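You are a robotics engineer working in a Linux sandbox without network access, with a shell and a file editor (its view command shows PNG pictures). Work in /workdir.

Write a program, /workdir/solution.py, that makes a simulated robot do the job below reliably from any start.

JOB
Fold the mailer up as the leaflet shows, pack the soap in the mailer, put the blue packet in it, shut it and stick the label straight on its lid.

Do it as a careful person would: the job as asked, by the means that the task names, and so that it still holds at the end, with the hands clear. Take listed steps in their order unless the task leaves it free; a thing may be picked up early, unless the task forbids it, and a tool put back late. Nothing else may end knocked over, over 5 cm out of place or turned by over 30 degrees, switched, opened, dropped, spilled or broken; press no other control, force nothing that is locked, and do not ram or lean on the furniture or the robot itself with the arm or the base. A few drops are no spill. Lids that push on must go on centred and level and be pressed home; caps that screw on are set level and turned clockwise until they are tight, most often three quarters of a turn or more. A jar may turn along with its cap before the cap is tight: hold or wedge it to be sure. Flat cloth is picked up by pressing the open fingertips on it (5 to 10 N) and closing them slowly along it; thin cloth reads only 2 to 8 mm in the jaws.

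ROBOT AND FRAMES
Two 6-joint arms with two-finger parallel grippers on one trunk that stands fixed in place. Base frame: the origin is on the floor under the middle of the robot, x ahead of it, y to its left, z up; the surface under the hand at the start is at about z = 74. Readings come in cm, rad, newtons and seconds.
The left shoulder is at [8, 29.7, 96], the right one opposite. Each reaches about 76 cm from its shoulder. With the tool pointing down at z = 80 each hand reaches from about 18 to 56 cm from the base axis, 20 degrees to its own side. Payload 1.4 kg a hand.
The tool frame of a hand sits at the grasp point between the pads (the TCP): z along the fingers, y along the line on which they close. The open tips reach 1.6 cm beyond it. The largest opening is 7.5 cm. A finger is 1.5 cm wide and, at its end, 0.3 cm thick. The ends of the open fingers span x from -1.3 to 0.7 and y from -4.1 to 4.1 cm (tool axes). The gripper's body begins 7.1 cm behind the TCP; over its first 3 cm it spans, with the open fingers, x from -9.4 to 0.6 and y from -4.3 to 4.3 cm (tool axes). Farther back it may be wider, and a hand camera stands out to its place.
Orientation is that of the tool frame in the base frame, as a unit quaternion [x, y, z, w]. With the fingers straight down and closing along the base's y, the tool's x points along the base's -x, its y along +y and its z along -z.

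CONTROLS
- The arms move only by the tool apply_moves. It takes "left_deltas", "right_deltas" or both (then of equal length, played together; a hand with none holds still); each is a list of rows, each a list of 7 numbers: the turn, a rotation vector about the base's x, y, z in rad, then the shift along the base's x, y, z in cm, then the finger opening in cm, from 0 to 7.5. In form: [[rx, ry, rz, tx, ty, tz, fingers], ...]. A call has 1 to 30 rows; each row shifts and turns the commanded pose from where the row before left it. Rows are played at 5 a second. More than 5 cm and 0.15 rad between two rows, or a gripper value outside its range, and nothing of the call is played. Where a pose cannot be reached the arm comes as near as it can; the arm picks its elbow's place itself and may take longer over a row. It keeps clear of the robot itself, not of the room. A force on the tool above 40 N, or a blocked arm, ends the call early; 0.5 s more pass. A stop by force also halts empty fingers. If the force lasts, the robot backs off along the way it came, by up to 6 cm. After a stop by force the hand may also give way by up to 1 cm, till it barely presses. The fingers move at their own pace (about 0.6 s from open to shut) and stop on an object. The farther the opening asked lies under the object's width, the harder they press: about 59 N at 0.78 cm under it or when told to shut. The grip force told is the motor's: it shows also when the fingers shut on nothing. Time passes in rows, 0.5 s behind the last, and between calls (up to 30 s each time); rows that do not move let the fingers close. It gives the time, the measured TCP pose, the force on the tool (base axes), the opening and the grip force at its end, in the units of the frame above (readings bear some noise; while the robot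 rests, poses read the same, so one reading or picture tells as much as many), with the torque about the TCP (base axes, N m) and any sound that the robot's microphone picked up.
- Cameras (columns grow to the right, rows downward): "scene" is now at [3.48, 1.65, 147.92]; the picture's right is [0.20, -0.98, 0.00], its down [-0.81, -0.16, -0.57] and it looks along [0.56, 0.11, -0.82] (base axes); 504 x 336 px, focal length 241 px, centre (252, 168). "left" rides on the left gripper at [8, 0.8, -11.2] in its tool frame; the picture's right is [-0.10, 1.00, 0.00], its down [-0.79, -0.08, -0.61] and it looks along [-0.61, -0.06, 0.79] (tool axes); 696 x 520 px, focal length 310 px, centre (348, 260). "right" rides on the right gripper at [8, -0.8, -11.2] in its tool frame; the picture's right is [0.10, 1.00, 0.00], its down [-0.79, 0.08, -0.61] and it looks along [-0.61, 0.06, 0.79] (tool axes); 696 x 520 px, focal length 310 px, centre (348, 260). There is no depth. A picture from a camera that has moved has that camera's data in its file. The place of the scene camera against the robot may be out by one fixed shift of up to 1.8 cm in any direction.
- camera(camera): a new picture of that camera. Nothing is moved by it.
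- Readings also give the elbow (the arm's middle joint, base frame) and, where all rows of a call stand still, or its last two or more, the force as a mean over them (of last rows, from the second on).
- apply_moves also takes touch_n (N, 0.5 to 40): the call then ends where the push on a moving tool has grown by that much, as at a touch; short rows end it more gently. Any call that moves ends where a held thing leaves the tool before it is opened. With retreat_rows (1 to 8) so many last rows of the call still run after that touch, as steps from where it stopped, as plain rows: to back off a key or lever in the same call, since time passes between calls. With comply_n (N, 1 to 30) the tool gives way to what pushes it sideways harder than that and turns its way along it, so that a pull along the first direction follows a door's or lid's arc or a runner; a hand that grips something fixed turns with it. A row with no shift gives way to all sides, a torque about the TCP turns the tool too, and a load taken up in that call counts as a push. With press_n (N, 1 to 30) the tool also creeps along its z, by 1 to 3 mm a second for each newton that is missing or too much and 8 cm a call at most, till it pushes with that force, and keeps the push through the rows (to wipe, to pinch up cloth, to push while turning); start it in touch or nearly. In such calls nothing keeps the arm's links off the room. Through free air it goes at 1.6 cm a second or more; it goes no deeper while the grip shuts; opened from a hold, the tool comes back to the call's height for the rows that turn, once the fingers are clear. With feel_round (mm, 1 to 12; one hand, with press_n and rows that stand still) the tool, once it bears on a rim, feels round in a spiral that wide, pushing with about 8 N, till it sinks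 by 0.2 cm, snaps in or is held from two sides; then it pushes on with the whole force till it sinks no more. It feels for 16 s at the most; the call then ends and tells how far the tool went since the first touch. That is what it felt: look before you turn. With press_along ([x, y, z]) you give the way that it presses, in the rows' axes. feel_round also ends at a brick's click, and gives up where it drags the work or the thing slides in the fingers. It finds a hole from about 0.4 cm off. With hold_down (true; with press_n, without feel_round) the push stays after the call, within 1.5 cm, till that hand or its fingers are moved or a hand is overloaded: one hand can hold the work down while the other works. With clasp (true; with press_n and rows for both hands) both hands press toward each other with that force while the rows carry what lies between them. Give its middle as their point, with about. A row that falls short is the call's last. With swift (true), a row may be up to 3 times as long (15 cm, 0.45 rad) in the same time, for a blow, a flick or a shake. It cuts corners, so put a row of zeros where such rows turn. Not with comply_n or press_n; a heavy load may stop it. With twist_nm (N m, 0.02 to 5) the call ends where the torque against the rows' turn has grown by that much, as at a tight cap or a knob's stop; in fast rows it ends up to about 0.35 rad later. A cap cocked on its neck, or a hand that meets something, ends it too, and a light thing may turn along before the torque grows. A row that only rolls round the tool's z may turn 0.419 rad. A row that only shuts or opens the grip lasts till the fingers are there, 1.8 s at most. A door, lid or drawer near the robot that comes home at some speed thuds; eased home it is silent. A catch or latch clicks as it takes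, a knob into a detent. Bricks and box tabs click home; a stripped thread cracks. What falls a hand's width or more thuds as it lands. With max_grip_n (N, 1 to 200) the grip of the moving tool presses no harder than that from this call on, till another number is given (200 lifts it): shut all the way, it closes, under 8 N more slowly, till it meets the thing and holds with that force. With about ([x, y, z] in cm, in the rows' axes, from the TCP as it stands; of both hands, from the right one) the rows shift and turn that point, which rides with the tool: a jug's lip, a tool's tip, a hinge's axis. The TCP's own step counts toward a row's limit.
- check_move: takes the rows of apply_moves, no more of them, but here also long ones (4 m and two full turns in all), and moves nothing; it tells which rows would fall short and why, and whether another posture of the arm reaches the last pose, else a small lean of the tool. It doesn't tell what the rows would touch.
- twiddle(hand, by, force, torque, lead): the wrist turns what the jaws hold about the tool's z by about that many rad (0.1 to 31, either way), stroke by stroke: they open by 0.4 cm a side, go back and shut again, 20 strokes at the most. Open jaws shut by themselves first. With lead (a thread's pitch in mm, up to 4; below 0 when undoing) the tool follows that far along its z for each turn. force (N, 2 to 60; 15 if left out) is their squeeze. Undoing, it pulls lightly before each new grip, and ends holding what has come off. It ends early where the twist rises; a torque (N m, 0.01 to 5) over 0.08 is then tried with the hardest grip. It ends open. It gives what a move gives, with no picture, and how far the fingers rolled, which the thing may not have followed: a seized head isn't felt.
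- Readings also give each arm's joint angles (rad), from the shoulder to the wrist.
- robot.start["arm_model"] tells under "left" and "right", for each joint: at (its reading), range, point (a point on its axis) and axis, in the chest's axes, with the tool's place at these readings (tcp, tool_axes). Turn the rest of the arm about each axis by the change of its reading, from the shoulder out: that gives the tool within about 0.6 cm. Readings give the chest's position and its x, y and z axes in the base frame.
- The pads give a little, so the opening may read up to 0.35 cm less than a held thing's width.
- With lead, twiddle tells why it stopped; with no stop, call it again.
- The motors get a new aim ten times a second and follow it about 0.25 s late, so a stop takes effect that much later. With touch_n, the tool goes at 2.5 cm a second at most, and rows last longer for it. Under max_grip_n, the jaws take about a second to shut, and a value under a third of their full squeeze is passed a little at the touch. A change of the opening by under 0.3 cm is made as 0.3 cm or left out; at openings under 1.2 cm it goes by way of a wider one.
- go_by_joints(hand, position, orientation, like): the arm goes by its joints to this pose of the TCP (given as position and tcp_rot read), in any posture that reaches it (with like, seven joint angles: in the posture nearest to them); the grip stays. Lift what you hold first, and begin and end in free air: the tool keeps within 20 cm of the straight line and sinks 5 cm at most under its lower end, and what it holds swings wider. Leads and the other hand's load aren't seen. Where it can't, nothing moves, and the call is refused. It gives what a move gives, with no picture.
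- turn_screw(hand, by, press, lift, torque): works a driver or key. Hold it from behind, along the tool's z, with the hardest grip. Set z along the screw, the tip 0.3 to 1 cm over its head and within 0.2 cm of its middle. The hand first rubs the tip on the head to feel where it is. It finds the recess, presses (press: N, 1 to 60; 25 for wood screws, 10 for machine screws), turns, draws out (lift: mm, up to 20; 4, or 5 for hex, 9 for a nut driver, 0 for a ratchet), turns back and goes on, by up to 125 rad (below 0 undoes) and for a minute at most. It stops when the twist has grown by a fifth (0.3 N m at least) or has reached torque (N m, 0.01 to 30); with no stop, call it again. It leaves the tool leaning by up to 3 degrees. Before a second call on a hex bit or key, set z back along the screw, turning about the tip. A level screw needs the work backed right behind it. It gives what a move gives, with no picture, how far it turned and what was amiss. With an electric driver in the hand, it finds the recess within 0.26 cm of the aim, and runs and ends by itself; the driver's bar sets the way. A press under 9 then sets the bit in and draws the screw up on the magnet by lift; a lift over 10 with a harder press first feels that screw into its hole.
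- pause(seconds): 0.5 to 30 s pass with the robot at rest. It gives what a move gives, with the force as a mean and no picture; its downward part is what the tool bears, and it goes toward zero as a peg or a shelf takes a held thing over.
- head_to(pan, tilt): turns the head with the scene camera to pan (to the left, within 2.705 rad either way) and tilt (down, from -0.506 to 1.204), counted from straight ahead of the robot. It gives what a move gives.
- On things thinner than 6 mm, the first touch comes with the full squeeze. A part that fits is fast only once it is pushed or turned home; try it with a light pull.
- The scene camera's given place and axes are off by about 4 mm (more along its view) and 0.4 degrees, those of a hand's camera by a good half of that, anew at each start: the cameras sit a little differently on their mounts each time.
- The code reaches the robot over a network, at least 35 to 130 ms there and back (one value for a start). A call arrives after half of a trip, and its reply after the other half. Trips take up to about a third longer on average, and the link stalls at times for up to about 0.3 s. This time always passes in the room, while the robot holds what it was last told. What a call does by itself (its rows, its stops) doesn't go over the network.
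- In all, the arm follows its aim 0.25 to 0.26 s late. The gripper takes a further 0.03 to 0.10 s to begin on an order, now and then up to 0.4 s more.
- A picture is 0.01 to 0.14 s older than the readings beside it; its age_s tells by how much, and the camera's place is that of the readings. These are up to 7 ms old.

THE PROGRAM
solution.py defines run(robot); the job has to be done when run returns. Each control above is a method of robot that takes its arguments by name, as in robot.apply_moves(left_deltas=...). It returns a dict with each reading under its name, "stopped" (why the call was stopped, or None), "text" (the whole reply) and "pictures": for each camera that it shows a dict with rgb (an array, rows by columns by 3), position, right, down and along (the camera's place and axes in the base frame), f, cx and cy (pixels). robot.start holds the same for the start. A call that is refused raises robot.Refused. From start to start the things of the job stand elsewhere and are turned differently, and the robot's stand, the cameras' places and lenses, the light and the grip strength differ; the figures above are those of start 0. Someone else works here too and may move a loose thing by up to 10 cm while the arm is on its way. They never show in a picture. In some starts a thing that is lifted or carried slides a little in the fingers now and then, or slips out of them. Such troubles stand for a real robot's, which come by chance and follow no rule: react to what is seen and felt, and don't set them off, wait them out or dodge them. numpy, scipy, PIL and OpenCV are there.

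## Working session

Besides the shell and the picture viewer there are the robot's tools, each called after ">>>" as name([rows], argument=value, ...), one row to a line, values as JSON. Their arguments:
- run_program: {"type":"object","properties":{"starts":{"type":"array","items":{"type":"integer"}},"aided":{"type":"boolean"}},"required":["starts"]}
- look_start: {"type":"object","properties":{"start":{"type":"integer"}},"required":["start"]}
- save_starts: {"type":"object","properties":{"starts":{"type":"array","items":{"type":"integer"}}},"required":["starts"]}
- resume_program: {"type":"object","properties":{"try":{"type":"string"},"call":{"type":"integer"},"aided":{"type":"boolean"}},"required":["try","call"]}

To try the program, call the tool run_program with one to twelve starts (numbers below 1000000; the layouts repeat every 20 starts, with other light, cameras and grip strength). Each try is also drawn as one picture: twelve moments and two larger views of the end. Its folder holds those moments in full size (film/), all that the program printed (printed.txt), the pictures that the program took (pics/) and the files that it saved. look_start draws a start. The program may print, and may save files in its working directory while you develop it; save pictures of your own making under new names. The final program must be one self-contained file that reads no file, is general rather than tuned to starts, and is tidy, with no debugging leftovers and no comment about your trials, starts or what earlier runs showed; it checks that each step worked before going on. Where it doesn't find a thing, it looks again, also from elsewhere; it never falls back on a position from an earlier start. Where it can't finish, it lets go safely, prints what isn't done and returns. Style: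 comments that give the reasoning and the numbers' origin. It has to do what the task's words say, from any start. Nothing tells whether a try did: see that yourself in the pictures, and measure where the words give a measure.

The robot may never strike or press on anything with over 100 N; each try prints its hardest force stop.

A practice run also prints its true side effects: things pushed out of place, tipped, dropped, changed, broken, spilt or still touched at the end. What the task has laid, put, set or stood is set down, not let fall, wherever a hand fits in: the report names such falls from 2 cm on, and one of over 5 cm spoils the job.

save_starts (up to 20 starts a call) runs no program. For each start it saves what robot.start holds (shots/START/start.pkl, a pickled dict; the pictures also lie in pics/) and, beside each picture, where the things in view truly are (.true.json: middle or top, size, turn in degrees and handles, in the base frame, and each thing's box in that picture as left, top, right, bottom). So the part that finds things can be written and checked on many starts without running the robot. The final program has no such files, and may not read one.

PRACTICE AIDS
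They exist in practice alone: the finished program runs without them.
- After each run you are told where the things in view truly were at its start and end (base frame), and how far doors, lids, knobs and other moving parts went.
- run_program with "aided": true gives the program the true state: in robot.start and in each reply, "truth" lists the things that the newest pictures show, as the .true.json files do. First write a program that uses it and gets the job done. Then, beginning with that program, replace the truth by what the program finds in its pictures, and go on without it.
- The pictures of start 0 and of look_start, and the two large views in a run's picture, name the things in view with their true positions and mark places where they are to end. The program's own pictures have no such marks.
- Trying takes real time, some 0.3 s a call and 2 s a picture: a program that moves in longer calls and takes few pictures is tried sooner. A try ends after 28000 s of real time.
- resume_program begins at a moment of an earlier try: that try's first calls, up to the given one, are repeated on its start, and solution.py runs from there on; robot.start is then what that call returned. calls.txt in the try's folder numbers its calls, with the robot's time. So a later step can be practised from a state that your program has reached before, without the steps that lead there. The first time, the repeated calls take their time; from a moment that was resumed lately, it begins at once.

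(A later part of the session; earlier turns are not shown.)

```bash
cd /workdir && cat dev/lib/c_vision.py dev/lib/d_room.py dev/lib/d_things.py
```

```text
# --------------------------------------------------------------------------- seeing

class Grid:
    """Square cells on a level plane; x runs along the columns and y along the rows."""

    def __init__(self, middle, half, step):
        self.step = step
        self.origin = np.asarray(middle[:2], float) - half
        self.xy = np.dstack(np.meshgrid(*(np.arange(0, 2 * h, step) for h in half))) + self.origin

    def cells(self, points):
        return np.round((np.asarray(points)[..., :2] - self.origin) / self.step).astype(np.int32)

    def draw(self, *outlines):
        image = np.zeros(self.xy.shape[:2], np.float32)
        for outline in outlines:
            corners = (np.asarray(outline)[:, :2] - self.origin) / self.step
            cv2.fillPoly(image, [np.round(16 * corners).astype(np.int32)], 1.0, shift=4)
        return image


TABLE_MAP = Grid((45, 5), (45, 75), 0.4)


class View:
    """A picture, the pose of the camera that took it, and its pixels sorted by colour."""

    def __init__(self, picture, camera):
        self.rgb = np.asarray(picture["rgb"], np.float32)
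        self.camera = camera
        self.f = picture["f"]
        self.centre = np.array([picture["cx"], picture["cy"]]) - 0.5
        soft = cv2.GaussianBlur(self.rgb, (0, 0), 0.7)
        self.warmth = soft[..., 0] - soft[..., 2]
        # Colours are log ratios to green, which takes out shade, counted from those of the teal
        # table top, which takes out the camera's cast. As (red, blue), card then reads about
        # (0.49, -0.26), greys (0.3, 0), the soap's cream (0.33, -0.1) and the packet (0, 0.7).
        red, green, blue = np.moveaxis(np.log(soft + 3), 2, 0)
        red, blue = red - green, blue - green
        teal = (red < -0.15) & (np.abs(blue + 0.09) < 0.2) & (soft[..., 1] > 35)
        zero = [np.median(c[teal]) for c in (red, green, blue)] if teal.mean() > 0.02 else (-0.28, 4.7, -0.09)
        red, self.light, blue = red - zero[0], green - zero[1], blue - zero[2]
        self.table = (red < 0.14) & (np.abs(blue) < 0.2) & (soft[..., 1] > 14)
        self.card = (0.88 * red - 0.47 * blue > 0.44) & (blue < -0.12) & (red < 0.95)
        self.blue = (blue > 0.3) & (soft[..., 2] > 35)
        plain = ~(self.table | self.card | self.blue) & (red < 0.7)
        self.dark = plain & (self.light < -0.25)
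        self.pale = plain & ~self.dark

    def pixels(self, points, camera=None):
        p = at(inv(self.camera if camera is None else camera), points)
        return p[..., :2] / np.maximum(p[..., 2:], 0.1) * self.f + self.centre

    def shows(self, point):
        return bool(np.all(np.abs(self.pixels(point) - self.centre) < self.centre))

    def on_level(self, pixels, z):
        """Where the rays through these pixels meet the level plane at height z."""
        flat = (np.asarray(pixels, float) - self.centre) / self.f
        rays = np.concatenate([flat, np.ones_like(flat[..., :1])], -1) @ self.camera[:3, :3].T
        return self.camera[:3, 3] + rays * (z - self.camera[2, 3]) / np.minimum(rays[..., 2:], -1e-3)

    def top_view(self, image, grid, z):
        """An image of this view, laid onto the grid at height z."""
        uv = self.pixels(np.dstack([grid.xy, np.full(grid.xy.shape[:2], z)])).astype(np.float32)
        return cv2.remap(image.astype(np.float32), uv[..., 0], uv[..., 1], cv2.INTER_LINEAR)

    def within(self, points):
        """The pixels within the points' convex hull."""
        hull = cv2.convexHull(self.pixels(points).clip(-9e3, 9e3).astype(np.int32))
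        return cv2.fillConvexPoly(np.zeros(self.card.shape, np.uint8), hull, 1) > 0

    def keep_to(self, outline):
        """Take no notice of what is not over the table: the room's floor has the colour of card."""
        over = self.within(np.vstack([np.c_[outline, np.full(len(outline), TABLE + z)] for z in (0, 8)]))
        for mask in (self.card, self.blue, self.dark, self.pale):
            mask &= over

    def cover(self, mailer):
        """The pixels that the mailer would cover if nothing stood before it."""
        cover = np.zeros(self.card.shape, np.uint8)
        for name, T in mailer.placements().items():
            corners = self.pixels(at(T, facing(PANELS[name][2], T, self.camera)))
            cv2.fillPoly(cover, [np.round(16 * corners.clip(-2e3, 2e3)).astype(np.int32)], 1, shift=4)
        return cover


def facing(points, placement, camera):
    """A panel's points, on its face toward the camera: the cut edges are dark and don't show."""
    above = (camera[:3, 3] - placement[:3, 3]) @ placement[:3, 2] > 0
    return np.c_[points[:, :2], np.full(len(points), CARD * above)]


def sample(image, pixels):
    return map_coordinates(image.astype(np.float32), [pixels[..., 1], pixels[..., 0]], order=1, cval=np.nan)


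def rectangle(size, grow=0.0):
    return np.array([[1, 1, 0], [-1, 1, 0], [-1, -1, 0], [1, -1, 0]]) * (np.array([*size[:2], 0]) / 2 + grow)


def match(votes, grid, pattern, yaws):
    """Where a square pattern of +1 and -1, turned about its middle, agrees best with the votes.

    Returns the agreement (1 at best) and (x, y, yaw).
    """
    pattern = pattern / np.where(pattern > 0, 2 * pattern[pattern > 0].sum(), -2 * pattern[pattern < 0].sum())
    half = len(pattern) // 2
    votes = cv2.copyMakeBorder(votes, half, half, half, half, cv2.BORDER_CONSTANT, value=0)
    found = []
    for yaw in yaws:
        turned = cv2.warpAffine(pattern.astype(np.float32),
                                cv2.getRotationMatrix2D((half, half), -float(yaw), 1), pattern.shape)
        _, score, _, cell = cv2.minMaxLoc(cv2.matchTemplate(votes, turned, cv2.TM_CCORR))
        found.append((score, (*(grid.origin + grid.step * np.array(cell)), yaw)))
    return max(found)


def stencil(radius, step):
    """A grid for drawing a pattern, with a cell at its very middle."""
    return Grid((0, 0), [step * np.ceil(radius / step)] * 2, step)


def find_blank(view):
    """Match the flat blank's shape to the card-coloured part of a top view."""
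    votes = view.top_view(1.0 * view.card - view.table, TABLE_MAP, TABLE + CARD)
    shape = stencil(29, TABLE_MAP.step).draw(*(outline for _, _, outline in PANELS.values()))
    band = np.ones((11, 11))            # only 2 cm to either side of the outline count
    score, place = match(votes, TABLE_MAP, 2 * shape - cv2.erode(shape, band) - cv2.dilate(shape, band),
                         range(-180, 180, 3))
    return Mailer(*place) if score > 0.45 else None


def _edge_samples():
    """For each panel, points 6 mm apart along its outline and their outward normals."""
    samples = {}
    for name, (_, _, outline) in PANELS.items():
        points, normals = [], []
        for a, b in zip(outline, np.roll(outline, -1, 0)):
            count = int(np.linalg.norm(b - a) / 0.6)
            if count > 1:
                points += [a + (b - a) * (k + 0.5) / count for k in range(count)]
                normals += [unit([b[1] - a[1], a[0] - b[0], 0])] * count
        samples[name] = np.c_[points, np.zeros(len(points))], np.array(normals)
    return samples


EDGE_SAMPLES = _edge_samples()


class Outline:
    """The mailer's outline against the table in one view, paired with edges in the picture."""

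    def __init__(self, view, mailer, reach):
        self.view = view
        names, points, inner, outer, along = [], [], [], [], []
        for index, (name, T) in enumerate(mailer.placements().items()):
            p, n = EDGE_SAMPLES[name]
            p = facing(p, T, view.camera)
            names += [index] * len(p)
            points.append(p)
            inner.append(at(T, p))
            outer.append(at(T, p + 0.02 * n))
            along.append(at(T, p + 0.02 * np.cross(UP, n)))
        uv = view.pixels(np.vstack(inner))
        normal = unit(view.pixels(np.vstack(along)) - uv)[:, ::-1] * [1, -1]
        normal *= np.sign(((view.pixels(np.vstack(outer)) - uv) * normal).sum(1))[:, None]
        free = sample(view.cover(mailer), uv + 3 * normal) == 0
        uv, normal = uv[free], normal[free]

        # Along each normal, take the steepest fall in warmth that has card within and table without.
        offsets = np.arange(-reach - 7, reach + 7.1, 0.5)
        line = uv[:, None] + offsets[:, None] * normal[:, None]
        warmth, card, table = (sample(image, line) for image in (view.warmth, view.card, view.table))
        fall = np.nan_to_num(np.roll(warmth, 1, 1) - np.roll(warmth, -1, 1))
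        fits = (np.roll(card, 6, 1) > 0.5) & (np.fmax(np.roll(table, -7, 1), np.roll(table, -14, 1)) > 0.5)
        score = fall * fits * (np.abs(offsets) <= reach)
        rows, k = np.arange(len(uv)), score.argmax(1)
        a, b, c = fall[rows, k - 1], fall[rows, k], fall[rows, k + 1]
        fine = np.clip(0.25 * (a - c) / np.minimum(a - 2 * b + c, -1e-6), -0.5, 0.5)
        found = score[rows, k] > 3
        self.panel = np.array(names)[free][found]
        self.points = np.vstack(points)[free][found]
        self.normal = normal[found]
        self.seen = (uv + normal * (offsets[k] + fine)[:, None])[found]

    def misses(self, mailer, camera=None):
        """Pixels between each outline point and the edge that it was paired with."""
        T = np.array(list(mailer.placements().values()))[self.panel]
        points = np.einsum("nij,nj->ni", T[:, :3, :3], self.points) + T[:, :3, 3]
        return ((self.view.pixels(points, camera) - self.seen) * self.normal).sum(1)


def soften(misses, scale):
    """Residuals whose squares grow only slowly beyond scale, so wrong pairs do little harm."""
    return np.sign(misses) * np.sqrt(np.log1p((misses / scale) ** 2))


def locate_camera(view, mailer, reaches):
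    """Move view.camera until the known mailer fits the picture.

    Returns how well each direction of the pose is pinned down (a weight matrix), or None.
    """
    for reach in reaches:
        outline, start, scale = Outline(view, mailer, reach), view.camera, max(0.5, reach / 6)
        fit = least_squares(lambda v: np.r_[soften(outline.misses(mailer, start @ twist(v)), scale),
                                            v * [0.5, 0.5, 0.5, 0.2, 0.2, 0.2]],
                            np.zeros(6), max_nfev=12)
        view.camera = start @ twist(fit.x)
    good = np.abs(outline.misses(mailer)) < 0.7
    if good.sum() < 70 or good.mean() < 0.75:
        return None
    # The arm repeats its pose to about 0.4 mm and 0.08 degrees, however sharp the picture is.
    spread = np.linalg.inv(fit.jac.T @ fit.jac) + np.diag([0.04] * 3 + [0.08] * 3) ** 2
    return np.linalg.cholesky(np.linalg.inv(spread)).T


def agreement(views, mailer):
    """How much more card than table shows within the mailer's shape, in square cm."""
    total = 0.0
    for view in views:
        pixel = np.linalg.norm(view.camera[:3, 3] - mailer.frame[:3, 3]) / view.f
        cover = view.cover(mailer).view(bool)
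        total += pixel ** 2 * (np.count_nonzero(view.card & cover) - np.count_nonzero(view.table & cover))
    return total


def misfit(view, mailer):
    """Card that shows outside the mailer's shape and table that shows inside it, as a share of it."""
    cover, slack = view.cover(mailer), np.ones((3, 3))
    wrong = view.table & (cv2.erode(cover, slack) > 0) | view.card & (cv2.dilate(cover, slack) == 0)
    near = view.within(at(mailer.frame, rectangle((64, 64))))
    return np.count_nonzero(cv2.erode((wrong & near).astype(np.uint8), slack[1:, 1:])) / max(cover.sum(), 1)


def search_mailer(view, mailer):
    """Where, within 15 cm and 45 degrees, the mailer as it is folded covers the most card."""
    guesses = [mailer.moved(shift(x, y) @ mailer.frame @ rz(yaw))
               for x in range(-15, 16, 3) for y in range(-15, 16, 3) for yaw in range(-45, 46, 15)]
    return max(guesses, key=lambda guess: agreement([view], guess))


def fit_mailer(views, mailer, spreads):
    """Adjust the parts of the mailer's state named in spreads (their likely errors) to the views."""
    keys = list(spreads)
    scales = np.array([spreads[k] for k in keys])
    start = np.array([mailer[k] for k in keys])

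    def state(v):
        return mailer.changed(dict(zip(keys, start + v * scales)))

    def gain(v):
        return agreement(views, state(v)) - 0.5 * v @ v

    # Roughly: cover as much card and as little table as can be.
    v = np.zeros(len(keys))
    best = gain(v)
    for step in (1, 1, 1, 0.5, 0.5, 0.25, 0.25):
        for change in np.vstack([np.eye(len(v)), -np.eye(len(v))]) * step:
            while (better := gain(v + change)) > best:
                v, best = v + change, better
    # Finely: lay its outline on the edges between card and table.
    for reach in (6, 3):
        outlines, scale = [Outline(view, state(v), reach) for view in views], max(1.0, reach / 4)
        v = least_squares(lambda v: np.concatenate(
            [soften(o.misses(state(v)), scale) for o in outlines] + [0.7 * v]), v, max_nfev=10).x
    return state(v)


# --------------------------------------------------------------------------- keeping clear

HEEL, TOE = -0.85, 0.7      # a fingertip's corners along the tool's x; the toe is on the camera's side


def _hand_balls():
    """Balls (x, y, z, radius, finger) that fill the shut hand, in the tool's frame."""
    balls = []
    for h in (0.2, 0.7, 1.3, 2.0, 2.8, 3.7, 4.7, 5.9, 7.2):        # height over the fingertips
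        r = (0.27 + 0.28 * h) / 2
        back = np.interp(h, [0, 1, 3, 5, 8.7], [HEEL, -1.2, -3.0, -5.5, -9.4])
        for x in np.linspace(back + r, TOE - r, int((TOE - back) / (r + 0.35)) + 1):
            balls += [(x, side * r, TIP - h, r, side) for side in (1, -1)]
    balls += [(x, y, -8.6, 1.7, 0) for x in np.linspace(-8, -0.8, 4) for y in np.linspace(-2.9, 2.9, 4)]
    balls += [(-4.4, 0, z, 3.5, 0) for z in (-11.5, -14, -16.6)]                      # motor
    balls += [(x, 0, -13, 1.1, 0) for x in (0, 2, 4, 6)] + [(8.6, 0, -12.2, 2.3, 0)]    # camera
    return np.array(balls)


HAND_BALLS = _hand_balls()
# How much of the usual 2 cm margin each ball is let off, as the fingers taper toward the work.
TOUCHING = np.r_[np.clip(2.2 - 0.25 * (TIP - HAND_BALLS[:, 2]), 0, 2), np.zeros(8)]


def arm_balls(arm, T, gap):
    """Balls (x, y, z, radius) that fill the hand and the forearm with the tool at T."""
    hand = HAND_BALLS[:, :3] + np.outer(HAND_BALLS[:, 4], [0, gap / 2, 0])
    _, elbow, wrist, knuckle, _ = (F[:3, 3] for F in arm.frames(arm.joints(T)))
    links = np.vstack([(knuckle + wrist) / 2, np.linspace(wrist, elbow, 7)])
    return np.c_[np.vstack([at(T, hand), links]), np.r_[HAND_BALLS[:, 3], np.full(len(links), 4.3)]]


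def _panel_sides():
    """For each panel, the lines (normal, offset) round its convex hull."""
    sides = {}
    for name, (_, _, outline) in PANELS.items():
        hull = cv2.convexHull(outline.astype(np.float32))[:, 0]
        normals = unit((np.roll(hull, -1, 0) - hull)[:, ::-1] * [1, -1])
        sides[name] = normals, (normals * hull).sum(1)
    return sides


PANEL_SIDES = _panel_sides()


def panel_gaps(mailer, balls):
    """name -> each ball's distance from that panel."""
    gaps = {}
    for name, T in mailer.placements().items():
        p = at(inv(T), balls[..., :3])
        normals, offsets = PANEL_SIDES[name]
        beside = np.maximum((p[..., :2] @ normals.T - offsets).max(-1), 0)
        gaps[name] = np.hypot(beside, np.maximum(np.abs(p[..., 2] - CARD / 2) - CARD / 2, 0)) - balls[..., 3]
    return gaps


class Block:
    """A box given by the pose of the middle of its underside, and its size."""

    def __init__(self, frame, size):
        self.frame, self.size = frame, np.array(size, float)

    def corners(self):
        foot = rectangle(self.size)
        return at(self.frame, np.vstack([foot, foot + self.size[2] * UP]))

    def gaps(self, balls):
        p = at(inv(self.frame), balls[..., :3]) - [0, 0, self.size[2] / 2]
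        beyond = np.abs(p) - self.size / 2
        return np.linalg.norm(np.maximum(beyond, 0), axis=-1) + np.minimum(beyond.max(-1), 0) - balls[..., 3]


TRUNK = Block(shift(6, 0, 83.3), (20, 80, 6))       # the plate that carries the arms


def ball_gaps(balls, others):
    return (cdist(balls[:, :3], others[:, :3]) - others[:, 3]).min(1) - balls[:, 3]


# --------------------------------------------------------------------------- the other things
# Sizes as measured in top views.

SIZES = {"soap": (8.5, 5.2, 1.9), "packet": (6.0, 4.2, 1.7), "feeder": (12.0, 11.8, 7.5)}
LABEL = (5.0, 7.5)
FEEDER_FROM_LABEL = shift(y=4.56)       # the label's barcode end juts out 2.4 cm over the feeder


def rim_pattern(size, step, within, without):
    """+1 on a strip inside a rectangle's edge, -1 on a strip outside it."""
    grid = stencil(np.hypot(*size[:2]) / 2 + 1.5 * without, step)
    inner, edge, outer = (grid.draw(rectangle(size, grow - step / 2)) for grow in (-within, 0, without))
    return 2 * edge - inner - outer


def find_rectangle(top_view, size, grid, yaws):
    """Match a rectangle to the votes that top_view(grid) gives: roughly first, then finely."""
    _, (x, y, yaw) = match(top_view(grid), grid, rim_pattern(size, grid.step, 0.7, 1.2), yaws)
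    grid = Grid((x, y), (7.5, 7.5), 0.07)
    score, place = match(top_view(grid), grid, rim_pattern(size, grid.step, 0.45, 0.6), yaw + np.arange(-7, 7.1, 0.5))
    return score, on_table(*place)


def find_goods(view, name, grid=TABLE_MAP, base=0.0, skip=()):
    """The pose of the soap or the packet, lying at the given height over the table, or None.

    skip holds blocks whose tops must not be taken for it.
    """
    top = TABLE + base + SIZES[name][2]
    # Print and glare on the packet are pale, so pale counts as packet where blue is next to it.
    span = 2 * int(1.5 * view.f / (view.camera[2, 3] - top)) + 1
    bluish = cv2.blur(view.blue.astype(np.float32), (span, span)) > 0.04
    mask = (view.blue | view.pale & bluish if name == "packet" else view.pale & ~bluish).astype(np.uint8)
    for block in skip:
        mask[view.within(block.corners())] = 0
    mask = cv2.morphologyEx(mask, cv2.MORPH_CLOSE, np.ones((span, span)))      # fills the soap's green panel

    def votes(grid):
        seen = view.top_view(mask, grid, top)
        if name == "packet":        # its sides are blue too; only its footprint is covered at both heights
            seen = np.minimum(seen, view.top_view(mask, grid, TABLE + base))
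        return 2 * seen - 1

    score, place = find_rectangle(votes, SIZES[name], grid, range(0, 180, 6))
    view.score = score
    return shift(z=base) @ place if score > 0.42 else None


def find_feeder(view):
    """The label's rough pose: the middle of a white patch on the edge of a dark square."""
    votes = view.top_view(1.0 * (view.pale & (view.light > 0.2)) - view.dark, TABLE_MAP, TABLE + SIZES["feeder"][2])
    grid = stencil(13, TABLE_MAP.step)
    label, top = grid.draw(rectangle(LABEL, -0.3)), grid.draw(at(FEEDER_FROM_LABEL, rectangle(SIZES["feeder"], -0.3)))
    score, place = match(votes, TABLE_MAP, label - top * (1 - label), range(-180, 180, 6))
    view.score = score
    return on_table(*place) if score > 0.55 else None


def find_label(view, near, height):
    """The pose, at table height, of the label that lies at the given height near a known pose."""
    def votes(grid):
        # It is the brightest thing about: split halfway between it and what lies round it.
        light = view.top_view(np.exp(view.light) * ~(view.table | view.card), grid, TABLE + height)
        return np.clip(4 * light / max(np.percentile(light, 98), 1.0) - 2.6, -1, 1)

    score, place = find_rectangle(votes, LABEL, Grid(near[:2, 3], (10, 10), 0.2), yaw_of(near) + np.arange(-30, 31, 5))
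    view.score = score
    return place if score > 0.5 else None


def table_outline(view):
    """The outline of the table top, as far as it is in view."""
    top = cv2.morphologyEx(view.top_view(view.table, TABLE_MAP, TABLE), cv2.MORPH_OPEN, np.ones((7, 7)))
    return cv2.convexHull(TABLE_MAP.xy[top > 0.5].astype(np.float32))[:, 0]


def find_clutter(view, mailer, known):
    """Blocks round whatever else is on the table."""
    hidden = view.cover(mailer)
    for block in known:
        hidden[view.within(block.corners())] = 1
    other = view.top_view(~view.table & (cv2.dilate(hidden, np.ones((7, 7))) == 0), TABLE_MAP, TABLE)
    other = cv2.morphologyEx(other * TABLE_MAP.draw(table_outline(view)), cv2.MORPH_OPEN, np.ones((7, 7)))
    count, parts = cv2.connectedComponents((other > 0.5).astype(np.uint8))
    pale = view.top_view(view.pale, TABLE_MAP, TABLE)
    blocks = []
    for part in range(1, count):
        hull = cv2.convexHull(TABLE_MAP.xy[parts == part].astype(np.float32))
        corners = cv2.approxPolyDP(hull, 0.6, True)[:, 0]
        # A tall thing's image leans away from the camera; its foot is the side toward the robot.
        foot = min(np.roll(corners, -1, 0) - corners, key=lambda side: side[1])
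        turned = rz(np.degrees(np.arctan2(foot[1], foot[0])))
        p = hull[:, 0] @ turned[:2, :2]
        # The white leaflet stands 27 cm high; the rest is folded washing and the like.
        height = 27 if pale[parts == part].mean() > 0.5 and np.ptp(p[:, 0]) > 20 else 6
        blocks.append(Block(turned @ shift(*(p.min(0) + p.max(0)) / 2, TABLE), (*np.ptp(p, axis=0), height)))
    return blocks
```

```bash
cd /workdir && cat dev/lib/e_rig.py
```

```text
# --------------------------------------------------------------------------- moving

def hand(x, y, z, yaw=0, lean=0, pitch=0, gap=0, tip=0.0, finger=0, up=0.0):
    """A (pose, gap) for the right hand that has a point of its fingers at x, y, z.

    Unturned, it points down, closes along x and has its camera toward -y. lean tilts the wrist
    along the closing line and pitch toward the camera. The point lies tip along the fingertips'
    edge and up over it: midway between the pads, or on that of finger +1 or -1.
    """
    T = shift(x, y, z) @ rz(yaw) @ ry(lean) @ rx(pitch) @ rz(90) @ DOWN
    return T @ shift(-tip, finger * gap / 2, up - TIP), gap


def moved(T, grip):
    return T @ grip[0], grip[1]


def mirrored(arm, T):
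    """Poses are written for the right hand; the left takes their mirror image."""
    return T if arm.side < 0 else np.diag([-1, 1, 1, 1]) @ T @ np.diag([1, -1, 1, 1])


def placed(frame, arm, way):
    return [(None if T is None else frame @ mirrored(arm, T), gap) for T, gap in way]


STAY = (None, None)


class Rig:
    """The robot, moved and read in true (calibrated) coordinates."""

    def __init__(self, robot):
        self.robot = robot
        self.left, self.right = Arm("left", robot.start), Arm("right", robot.start)
        self.arms = self.left, self.right
        self.reply = robot.start
        self.scene_fix = np.eye(4)
        self.mailer = None          # the latest estimate of its state
        self.clicks = 0             # how many have been heard
        self.blocks = {}            # other things to keep clear of
        self.table = None           # the outline of the table top
        self.sites = {}             # where the mailer is to lie for each stage

    def note(self, reply):
        self.reply = reply
        self.clicks += reply["text"].count("click")
        for arm in self.arms:
            arm.take_reading(reply)
        return reply

    def steps(self, ways, speed):
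        """For each arm, the (reading, gap) that it is to have after each row.

        The arms pass their (pose, gap) waypoints in step; None keeps what went before. speed is
        in cm a second; a hand turns 3 degrees in the time that it goes 1 cm.
        """
        steps = {arm: [] for arm in ways}
        last = {arm: (arm.command, arm.gap_command) for arm in ways}
        for k in range(max(map(len, ways.values()))):
            legs, count = {}, 1
            for arm, way in ways.items():
                T, gap = way[k] if k < len(way) else (None, None)
                A, B = last[arm][0], last[arm][0] if T is None else arm.to_reading(T)
                last[arm] = B, last[arm][1] if gap is None else float(gap)
                legs[arm] = A, B
                d, w = map(np.linalg.norm, step_between(A, B))
                count = max(count, int(np.ceil(max(d / min(speed / 5, 4.0),
                                                   w / min(np.radians(3 * speed / 5), 0.13)))))
            for arm, (A, B) in legs.items():
                steps[arm] += [(blend(A, B, (i + 1) / count), last[arm][1]) for i in range(count)]
        return steps

    def follow(self, ways, speed=10.0, carrying=False, **options):
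        """Play the waypoints. Returns why the robot stopped early, or None."""
        steps = self.steps(ways, speed)
        while any(steps.values()):
            for arm, ahead in steps.items():
                starts = [arm.command] + [T for T, _ in ahead]
                options[arm.name + "_deltas"] = [
                    [*np.concatenate(step_between(A, B)[::-1]).tolist(), gap]
                    for A, (B, gap) in zip(starts, ahead[:30])]
            stopped = self.note(self.robot.apply_moves(**options))["stopped"]
            row = re.search(r"row (\d+)", stopped or "")
            played = max(int(row[1]), 1) if row else 30
            for arm in self.arms:
                if stopped and f"({arm.name} hand)" in stopped and arm not in steps:
                    steps[arm] = [(arm.command, arm.gap_command)] * len(steps[self.other(arm)])
            for arm, ahead in steps.items():
                arm.command, arm.gap_command = ahead[:played][-1]
                steps[arm] = ahead[played:]
                if stopped:
                    if steps[arm]:
                        steps[arm].insert(0, (blend(arm.reading, arm.command, 0.6), arm.gap_command))
                    arm.command = arm.reading.copy()
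            # Card that slides off a pushing finger is reported as a held thing that got away.
            if stopped and (carrying or "left the tool" not in stopped):
                return stopped
        return None

    def go(self, arm, T=None, gap=None, speed=10.0, **options):
        return self.follow({arm: [(T, gap)]}, speed, **options)

    def push(self, arm, way, speed=8.0, gain=(0.9, 0.9, 0.45), most=3.0):
        """Follow the waypoints against a load, aiming ahead by what the soft wrist gives."""
        for T, gap in way:
            for _ in range(3):
                give = at(arm.aim, FINGERTIP) - at(arm.here, FINGERTIP)
                if self.go(arm, shift(*np.clip(give, -most, most) * gain) @ T, gap, speed):
                    raise Failed(f"the {arm.name} hand was stopped")
                if np.linalg.norm(at(arm.here, FINGERTIP) - at(T, FINGERTIP)) < 0.6:
                    break

    def settle(self, arm, T, within=0.08):
        """In free air: take out what friction and sag leave between the aim and the tool."""
        for _ in range(3):
            if np.linalg.norm(at(arm.here, FINGERTIP) - at(T, FINGERTIP)) < within:
                break
            arm.command = blend(arm.command, arm.reading, 0.7)
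            self.go(arm, T)

    def swing(self, arm, T, gap=None, start=None):
        """Waypoints to T along which the joints turn evenly, and so stay within their ranges."""
        a = arm.joints(arm.command) if start is None else arm.motor_joints(start)
        b = arm.motor_joints(T)
        count = int(np.abs((b - a) * [1.2, 1.2, 1, 1, 1, 0.8]).max() / 0.1) + 1
        return [(arm.to_true(arm.frames(a + (b - a) * (k + 1) / count)[-1]), gap)
                for k in range(count)]

    def other(self, arm):
        return self.right if arm is self.left else self.left

    def gaps(self, arm, balls, mailer=None, others=None):
        """name -> each ball's distance from that part of the room.

        mailer and others (the other arm's balls) stand in for how these are now.
        """
        other, mailer = self.other(arm), mailer or self.mailer
        if others is None:
            others = arm_balls(other, other.here, other.gap)
        gaps = {name: block.gaps(balls) for name, block in self.blocks.items()}
        gaps["table"] = balls[:, 2] - balls[:, 3] - TABLE
        # The robot holds a hand back when it comes within about 2 cm of the robot's own parts.
        gaps["trunk"] = TRUNK.gaps(balls) - 2.0
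        gaps["arm"] = ball_gaps(balls, others) - 2.0
        if mailer is not None:
            gaps.update(panel_gaps(mailer, balls))
        return gaps

    def choose(self, arm, options, mailers=(), beside=()):
        """The way, out of (cost, way) options, that best keeps its distance and stays in reach.

        mailers are the mailer's states along the way (or, for one pose, while the hand stays
        there), and beside is the other arm's way. The fingertips are meant to touch.
        """
        other = self.other(arm)
        others = np.vstack([arm_balls(other, T, gap) for T, gap in beside or [(self.rest_pose(other), 0)]])
        mailers = list(mailers) or [self.mailer]
        best, chosen = -np.inf, None
        for cost, way in sorted(options, key=lambda option: option[0]):
            room = min([2.0] + [10 * arm.slack(T) - 0.8 for T, _ in way])
            for k in range(max(len(way), len(mailers))):
                if room - cost <= best:
                    break
                balls = arm_balls(arm, *way[min(k, len(way) - 1)])
                for name, gap in self.gaps(arm, balls, mailers[min(k, len(mailers) - 1)], others).items():
                    room = min(room, (gap + TOUCHING if name in PANELS or name == "table" else gap).min())
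            if room - cost > best and room > -0.6:
                best, chosen = room - cost, way
        if chosen is None:
            raise Failed(f"no room for the {arm.name} hand")
        return chosen

    def clearance(self, arm, balls):
        return min(gap.min() for gap in self.gaps(arm, balls).values())

    def route(self, arm, goal, gap):
        """Waypoints of a short way to goal that keeps clear of everything known."""
        start, gaps = arm.aim, {gap, arm.gap_command}

        def balls(T):
            return np.vstack([arm_balls(arm, T, g) for g in gaps])

        for name, room in self.gaps(arm, arm_balls(arm, goal, gap)).items():
            if room.min() < -0.7:
                raise Failed(f"the {name} is in the {arm.name} hand's way")
        ends = [(T[:3, 3], self.clearance(arm, balls(T))) for T in (start, goal)]

        def leg(A, B):
            """The waypoints, and by how much they come too near to something."""
            way = self.swing(arm, B, gap, A)
            last, worst = A, 0.0
            for T, _ in way:
                for P in (blend(last, T, 0.5), T):
                    wanted = min([2.0] + [room - 0.2 + 0.15 * np.linalg.norm(P[:3, 3] - p) for p, room in ends])
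                    worst = max(worst, wanted - self.clearance(arm, balls(P)))
                if worst > 1:
                    break
                last = T
            return way, worst

        def stages(T, outward):
            """Poses over, beside and before T that the hand can go to straight."""
            found = [(T, [], 0.0)]
            for x, y, z in ((0, 0, 6), (0, 7, 3), (-5, 0, 5), (0, 0, 14), (0, 12, 10), (-7, 8, 8), (0, 0, 21),
                            (0, 20, 6), (-4, 14, 18)):
                S = shift(x, y * arm.side, z) @ T
                if arm.slack(S) > 0.02:
                    found.append((S, *(leg(T, S) if outward else leg(S, T))))
            return [stage for stage in found if stage[2] <= 1]

        best = leg(start, goal)
        if best[1] > 0:
            arriving = stages(goal, False)
            pairs = [(a, b) for a in stages(start, True) for b in arriving][1:]
            pairs.sort(key=lambda pair: 30 * (pair[0][2] + pair[1][2]) + np.linalg.norm(
                np.diff([T[:3, 3] for T in (start, pair[0][0], pair[1][0], goal)], axis=0), axis=1).sum())
            for (A, first, miss_a), (B, last, miss_b) in pairs:
                if max(miss_a, miss_b) < best[1]:
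                    middle, miss = leg(A, B)
                    if miss < best[1]:
                        best = first + middle + last, max(miss, miss_a, miss_b)
        if best[1] > 1:
            raise Failed(f"no free way for the {arm.name} hand")
        return best[0]

    def travel(self, arm, T, gap=None, speed=22.0):
        """Go through free air to T."""
        if arm.slack(T) < 0:
            raise Failed(f"a place is out of the {arm.name} hand's reach")
        gap = arm.gap_command if gap is None else gap
        try:
            way = self.route(arm, T, gap)
        except Failed:
            other = self.other(arm)
            if other.anchor is not None:
                raise
            self.follow({other: self.route(other, self.rest_pose(other), other.gap_command)}, speed)
            way = self.route(arm, T, gap)
        if self.follow({arm: way}, speed):
            raise Failed(f"the {arm.name} hand was stopped on its way")
        if np.linalg.norm(arm.command[:3, 3] - arm.reading[:3, 3]) > 0.4:
            # Pressing, and rows that fall short, shift the robot's own count of the command.
            arm.command = arm.reading.copy()
            self.go(arm, T)

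    def work_frame(self, arm):
        return self.mailer.frame if arm.anchor is None else arm.anchor

    def engage(self, arm):
        """From now on the hand is at work on the mailer as it now lies."""
        arm.anchor = self.mailer.frame

    def approach(self, arm, grip):
        """Travel to a pose given in the mailer's frame."""
        self.travel(arm, *placed(self.mailer.frame, arm, [grip])[0])

    def move(self, arm, way, speed=6.0, **options):
        """Play waypoints given in the mailer's frame."""
        stopped = self.follow({arm: placed(self.work_frame(arm), arm, way)}, speed, **options)
        if stopped and "touch_n" not in options:
            raise Failed(f"the {arm.name} hand was stopped")
        return stopped

    def carry(self, arm, grip, site):
        """Take the mailer to a site by the hand that grips it."""
        self.mailer = self.mailer.moved(site @ inv(arm.anchor) @ self.mailer.frame)
        arm.anchor = site
        self.move(arm, [grip], 8)

    def fingertip(self, arm, tip=0.0, finger=0):
        """Where a fingertip is, in the terms of hand()."""
        return at(mirrored(arm, inv(self.work_frame(arm)) @ arm.here), [tip, -finger * arm.gap / 2, TIP])

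    def press(self, arm, force):
        """Press straight down, and go on pressing while the other hand works."""
        self.follow({arm: [STAY] * 6}, press_n=force, press_along=[0, 0, -1], hold_down=True)
        self.engage(arm)

    def lift_off(self, arm, height=3.0):
        self.go(arm, shift(z=height) @ arm.aim)
        arm.command, arm.anchor = arm.reading.copy(), None

    def rest(self, arm):
        self.travel(arm, self.rest_pose(arm))

    def wait(self, seconds=0.5):
        self.note(self.robot.pause(seconds=seconds))

    def look(self, arm):
        picture = self.robot.camera(camera=arm.name)["pictures"][arm.name]
        reading = camera_pose(picture) @ inv(arm.mount)
        view = View(picture, arm.camera_at(reading))
        view.reading = reading
        return view

    def overview(self):
        picture = self.robot.camera(camera="scene")["pictures"]["scene"]
        view = View(picture, camera_pose(picture) @ self.scene_fix)
        if self.table is not None:
            view.keep_to(self.table)
        return view

    def expect(self, angles):
        self.mailer = self.mailer.changed(angles)

    def see(self, loose=(), guesses=({},)):
        """Look where the mailer is now, and how the creases named in loose stand.

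        guesses are the ways in which it may differ from what is expected; the best fit counts.
        """
        spreads = {"x": 1.0, "y": 1.0, "yaw": 4.0, **dict.fromkeys(loose, 6.0)}
        views = [self.overview()]
        for arm in self.arms:
            x, y, z = at(inv(arm.camera_at(arm.reading)), self.mailer.frame[:3, 3])
            if np.hypot(x, y) < 1.1 * z < 50:
                views.append(self.look(arm))
        fits = [fit_mailer(views, self.mailer.changed(guess), spreads) for guess in guesses]
        if min(misfit(views[0], fit) for fit in fits) > 0.06:       # it may have been moved
            fits += [fit_mailer(views, search_mailer(views[0], self.mailer.changed(guess)), spreads)
                     for guess in guesses]
        best = max(fits, key=lambda fit: agreement(views, fit))
        if misfit(views[0], best) > 0.25:
            raise Failed("the mailer does not look as it should")
        self.mailer = best
        return best

    def rest_pose(self, arm):
        """High and to the side: clear of the table's things and of the scene camera's view."""
        return shift(22, 52 * arm.side, 96) @ rz(50 * arm.side) @ DOWN


# --------------------------------------------------------------------------- calibration

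def calibration_poses(arm, target, count):
    """Tool poses whose camera looks at the target, with wrist postures as unlike as can be."""
    rng = np.random.default_rng(0)
    options = []
    for _ in range(1500):
        R = rz(rng.uniform(-180, 180)) @ rx(rng.uniform(-35, 35)) @ ry(rng.uniform(-35, 25)) @ DOWN
        sight = R[:3, :3] @ unit([-0.4, 0, 0.92])       # the middle of what the fingers leave free
        T = shift(*(target - rng.uniform(22, 32) * sight - at(R, arm.mount[:3, 3]))) @ R
        hand = at(T, [[0, 0, 0], [10, 0, -12], [-9, 0, -8], [-4, 0, -20]])
        # Over the label feeder, and short of the leaflet that stands behind the blank.
        if T[2, 3] > TABLE + 11 and hand[:, 0].max() < 54 and hand[:, 0].min() > 20 \
                and sight[2] < -0.65 and arm.slack(T) > 0.2:
            options.append(T)
    if len(options) < count:
        raise Failed("the mailer lies out of the hands' reach")
    postures = np.array([arm.joints(T) * [1.5, 1, 1, 1.5, 1.5, 0.7] for T in options])
    chosen = [int(np.argmax([T[2, 3] - 10 * T[2, 2] for T in options]))]
    while len(chosen) < count:
        chosen.append(int(np.linalg.norm(postures[:, None] - postures[chosen], axis=2).min(1).argmax()))
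    return [options[k] for k in sorted(chosen, key=lambda k: postures[k, 5])]


def fit_errors(arms, shots, mailer):
    """Fit the arms' errors and the blank's place to camera poses measured against the blank.

    Each shot is (arm, tool reading, camera pose in the blank's frame, weights). Returns the
    blank and how badly each shot fits.
    """
    def unpack(v):
        errors = {arm: v[3 + 15 * k:18 + 15 * k] * Arm.SPREAD for k, arm in enumerate(arms)}
        return errors, Mailer(mailer["x"] + 3 * v[0], mailer["y"] + 3 * v[1], mailer["yaw"] + 3 * v[2])

    def misses(v):
        errors, blank = unpack(v)
        rows = []
        for arm, reading, camera, weights in shots:
            d, w = step_between(np.eye(4), inv(blank.frame @ camera) @ arm.camera_at(reading, errors[arm]))
            rows.append(weights @ np.r_[d, np.degrees(w)])
        return np.array(rows)

    v = np.concatenate([np.zeros(3)] + [arm.error / Arm.SPREAD for arm in arms])
    v = least_squares(lambda v: np.r_[misses(v).ravel(), v], v, max_nfev=5).x
    errors, blank = unpack(v)
    for arm in arms:
        arm.error = errors[arm]
    return blank, np.sqrt((misses(v) ** 2).mean(1))


def calibrate(rig):
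    """Find the flat blank and use it as a target to learn where hands and cameras truly are."""
    rig.follow({arm: rig.swing(arm, rig.rest_pose(arm), 0) for arm in rig.arms}, 22)
    rig.note(rig.robot.head_to(pan=0.1, tilt=1.05))
    scene = rig.overview()
    told = scene.camera
    blank = find_blank(scene)
    if blank is None:
        raise Failed("no flat mailer in sight")
    blank = fit_mailer([scene], blank, dict(x=1, y=1, yaw=3))
    shots = []
    for arm in rig.arms:
        for T in calibration_poses(arm, at(blank.frame, [0, 4, 0]), 7):
            rig.follow({arm: rig.swing(arm, T) + [(None, None)] * 2}, 22)
            view = rig.look(arm)
            weights = locate_camera(view, blank, (40, 25, 12, 5, 3))
            if weights is not None:
                shots.append((arm, view.reading, inv(blank.frame) @ view.camera, weights))
                if sum(shot[0] is arm for shot in shots) == 1:
                    blank, _ = fit_errors(rig.arms, shots, blank)
        rig.follow({arm: rig.swing(arm, rig.rest_pose(arm))}, 22)
    blank, misses = fit_errors(rig.arms, shots, blank)
    locate_camera(scene, blank, (8, 4, 3))
    rig.scene_fix = inv(told) @ scene.camera
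    return blank
```

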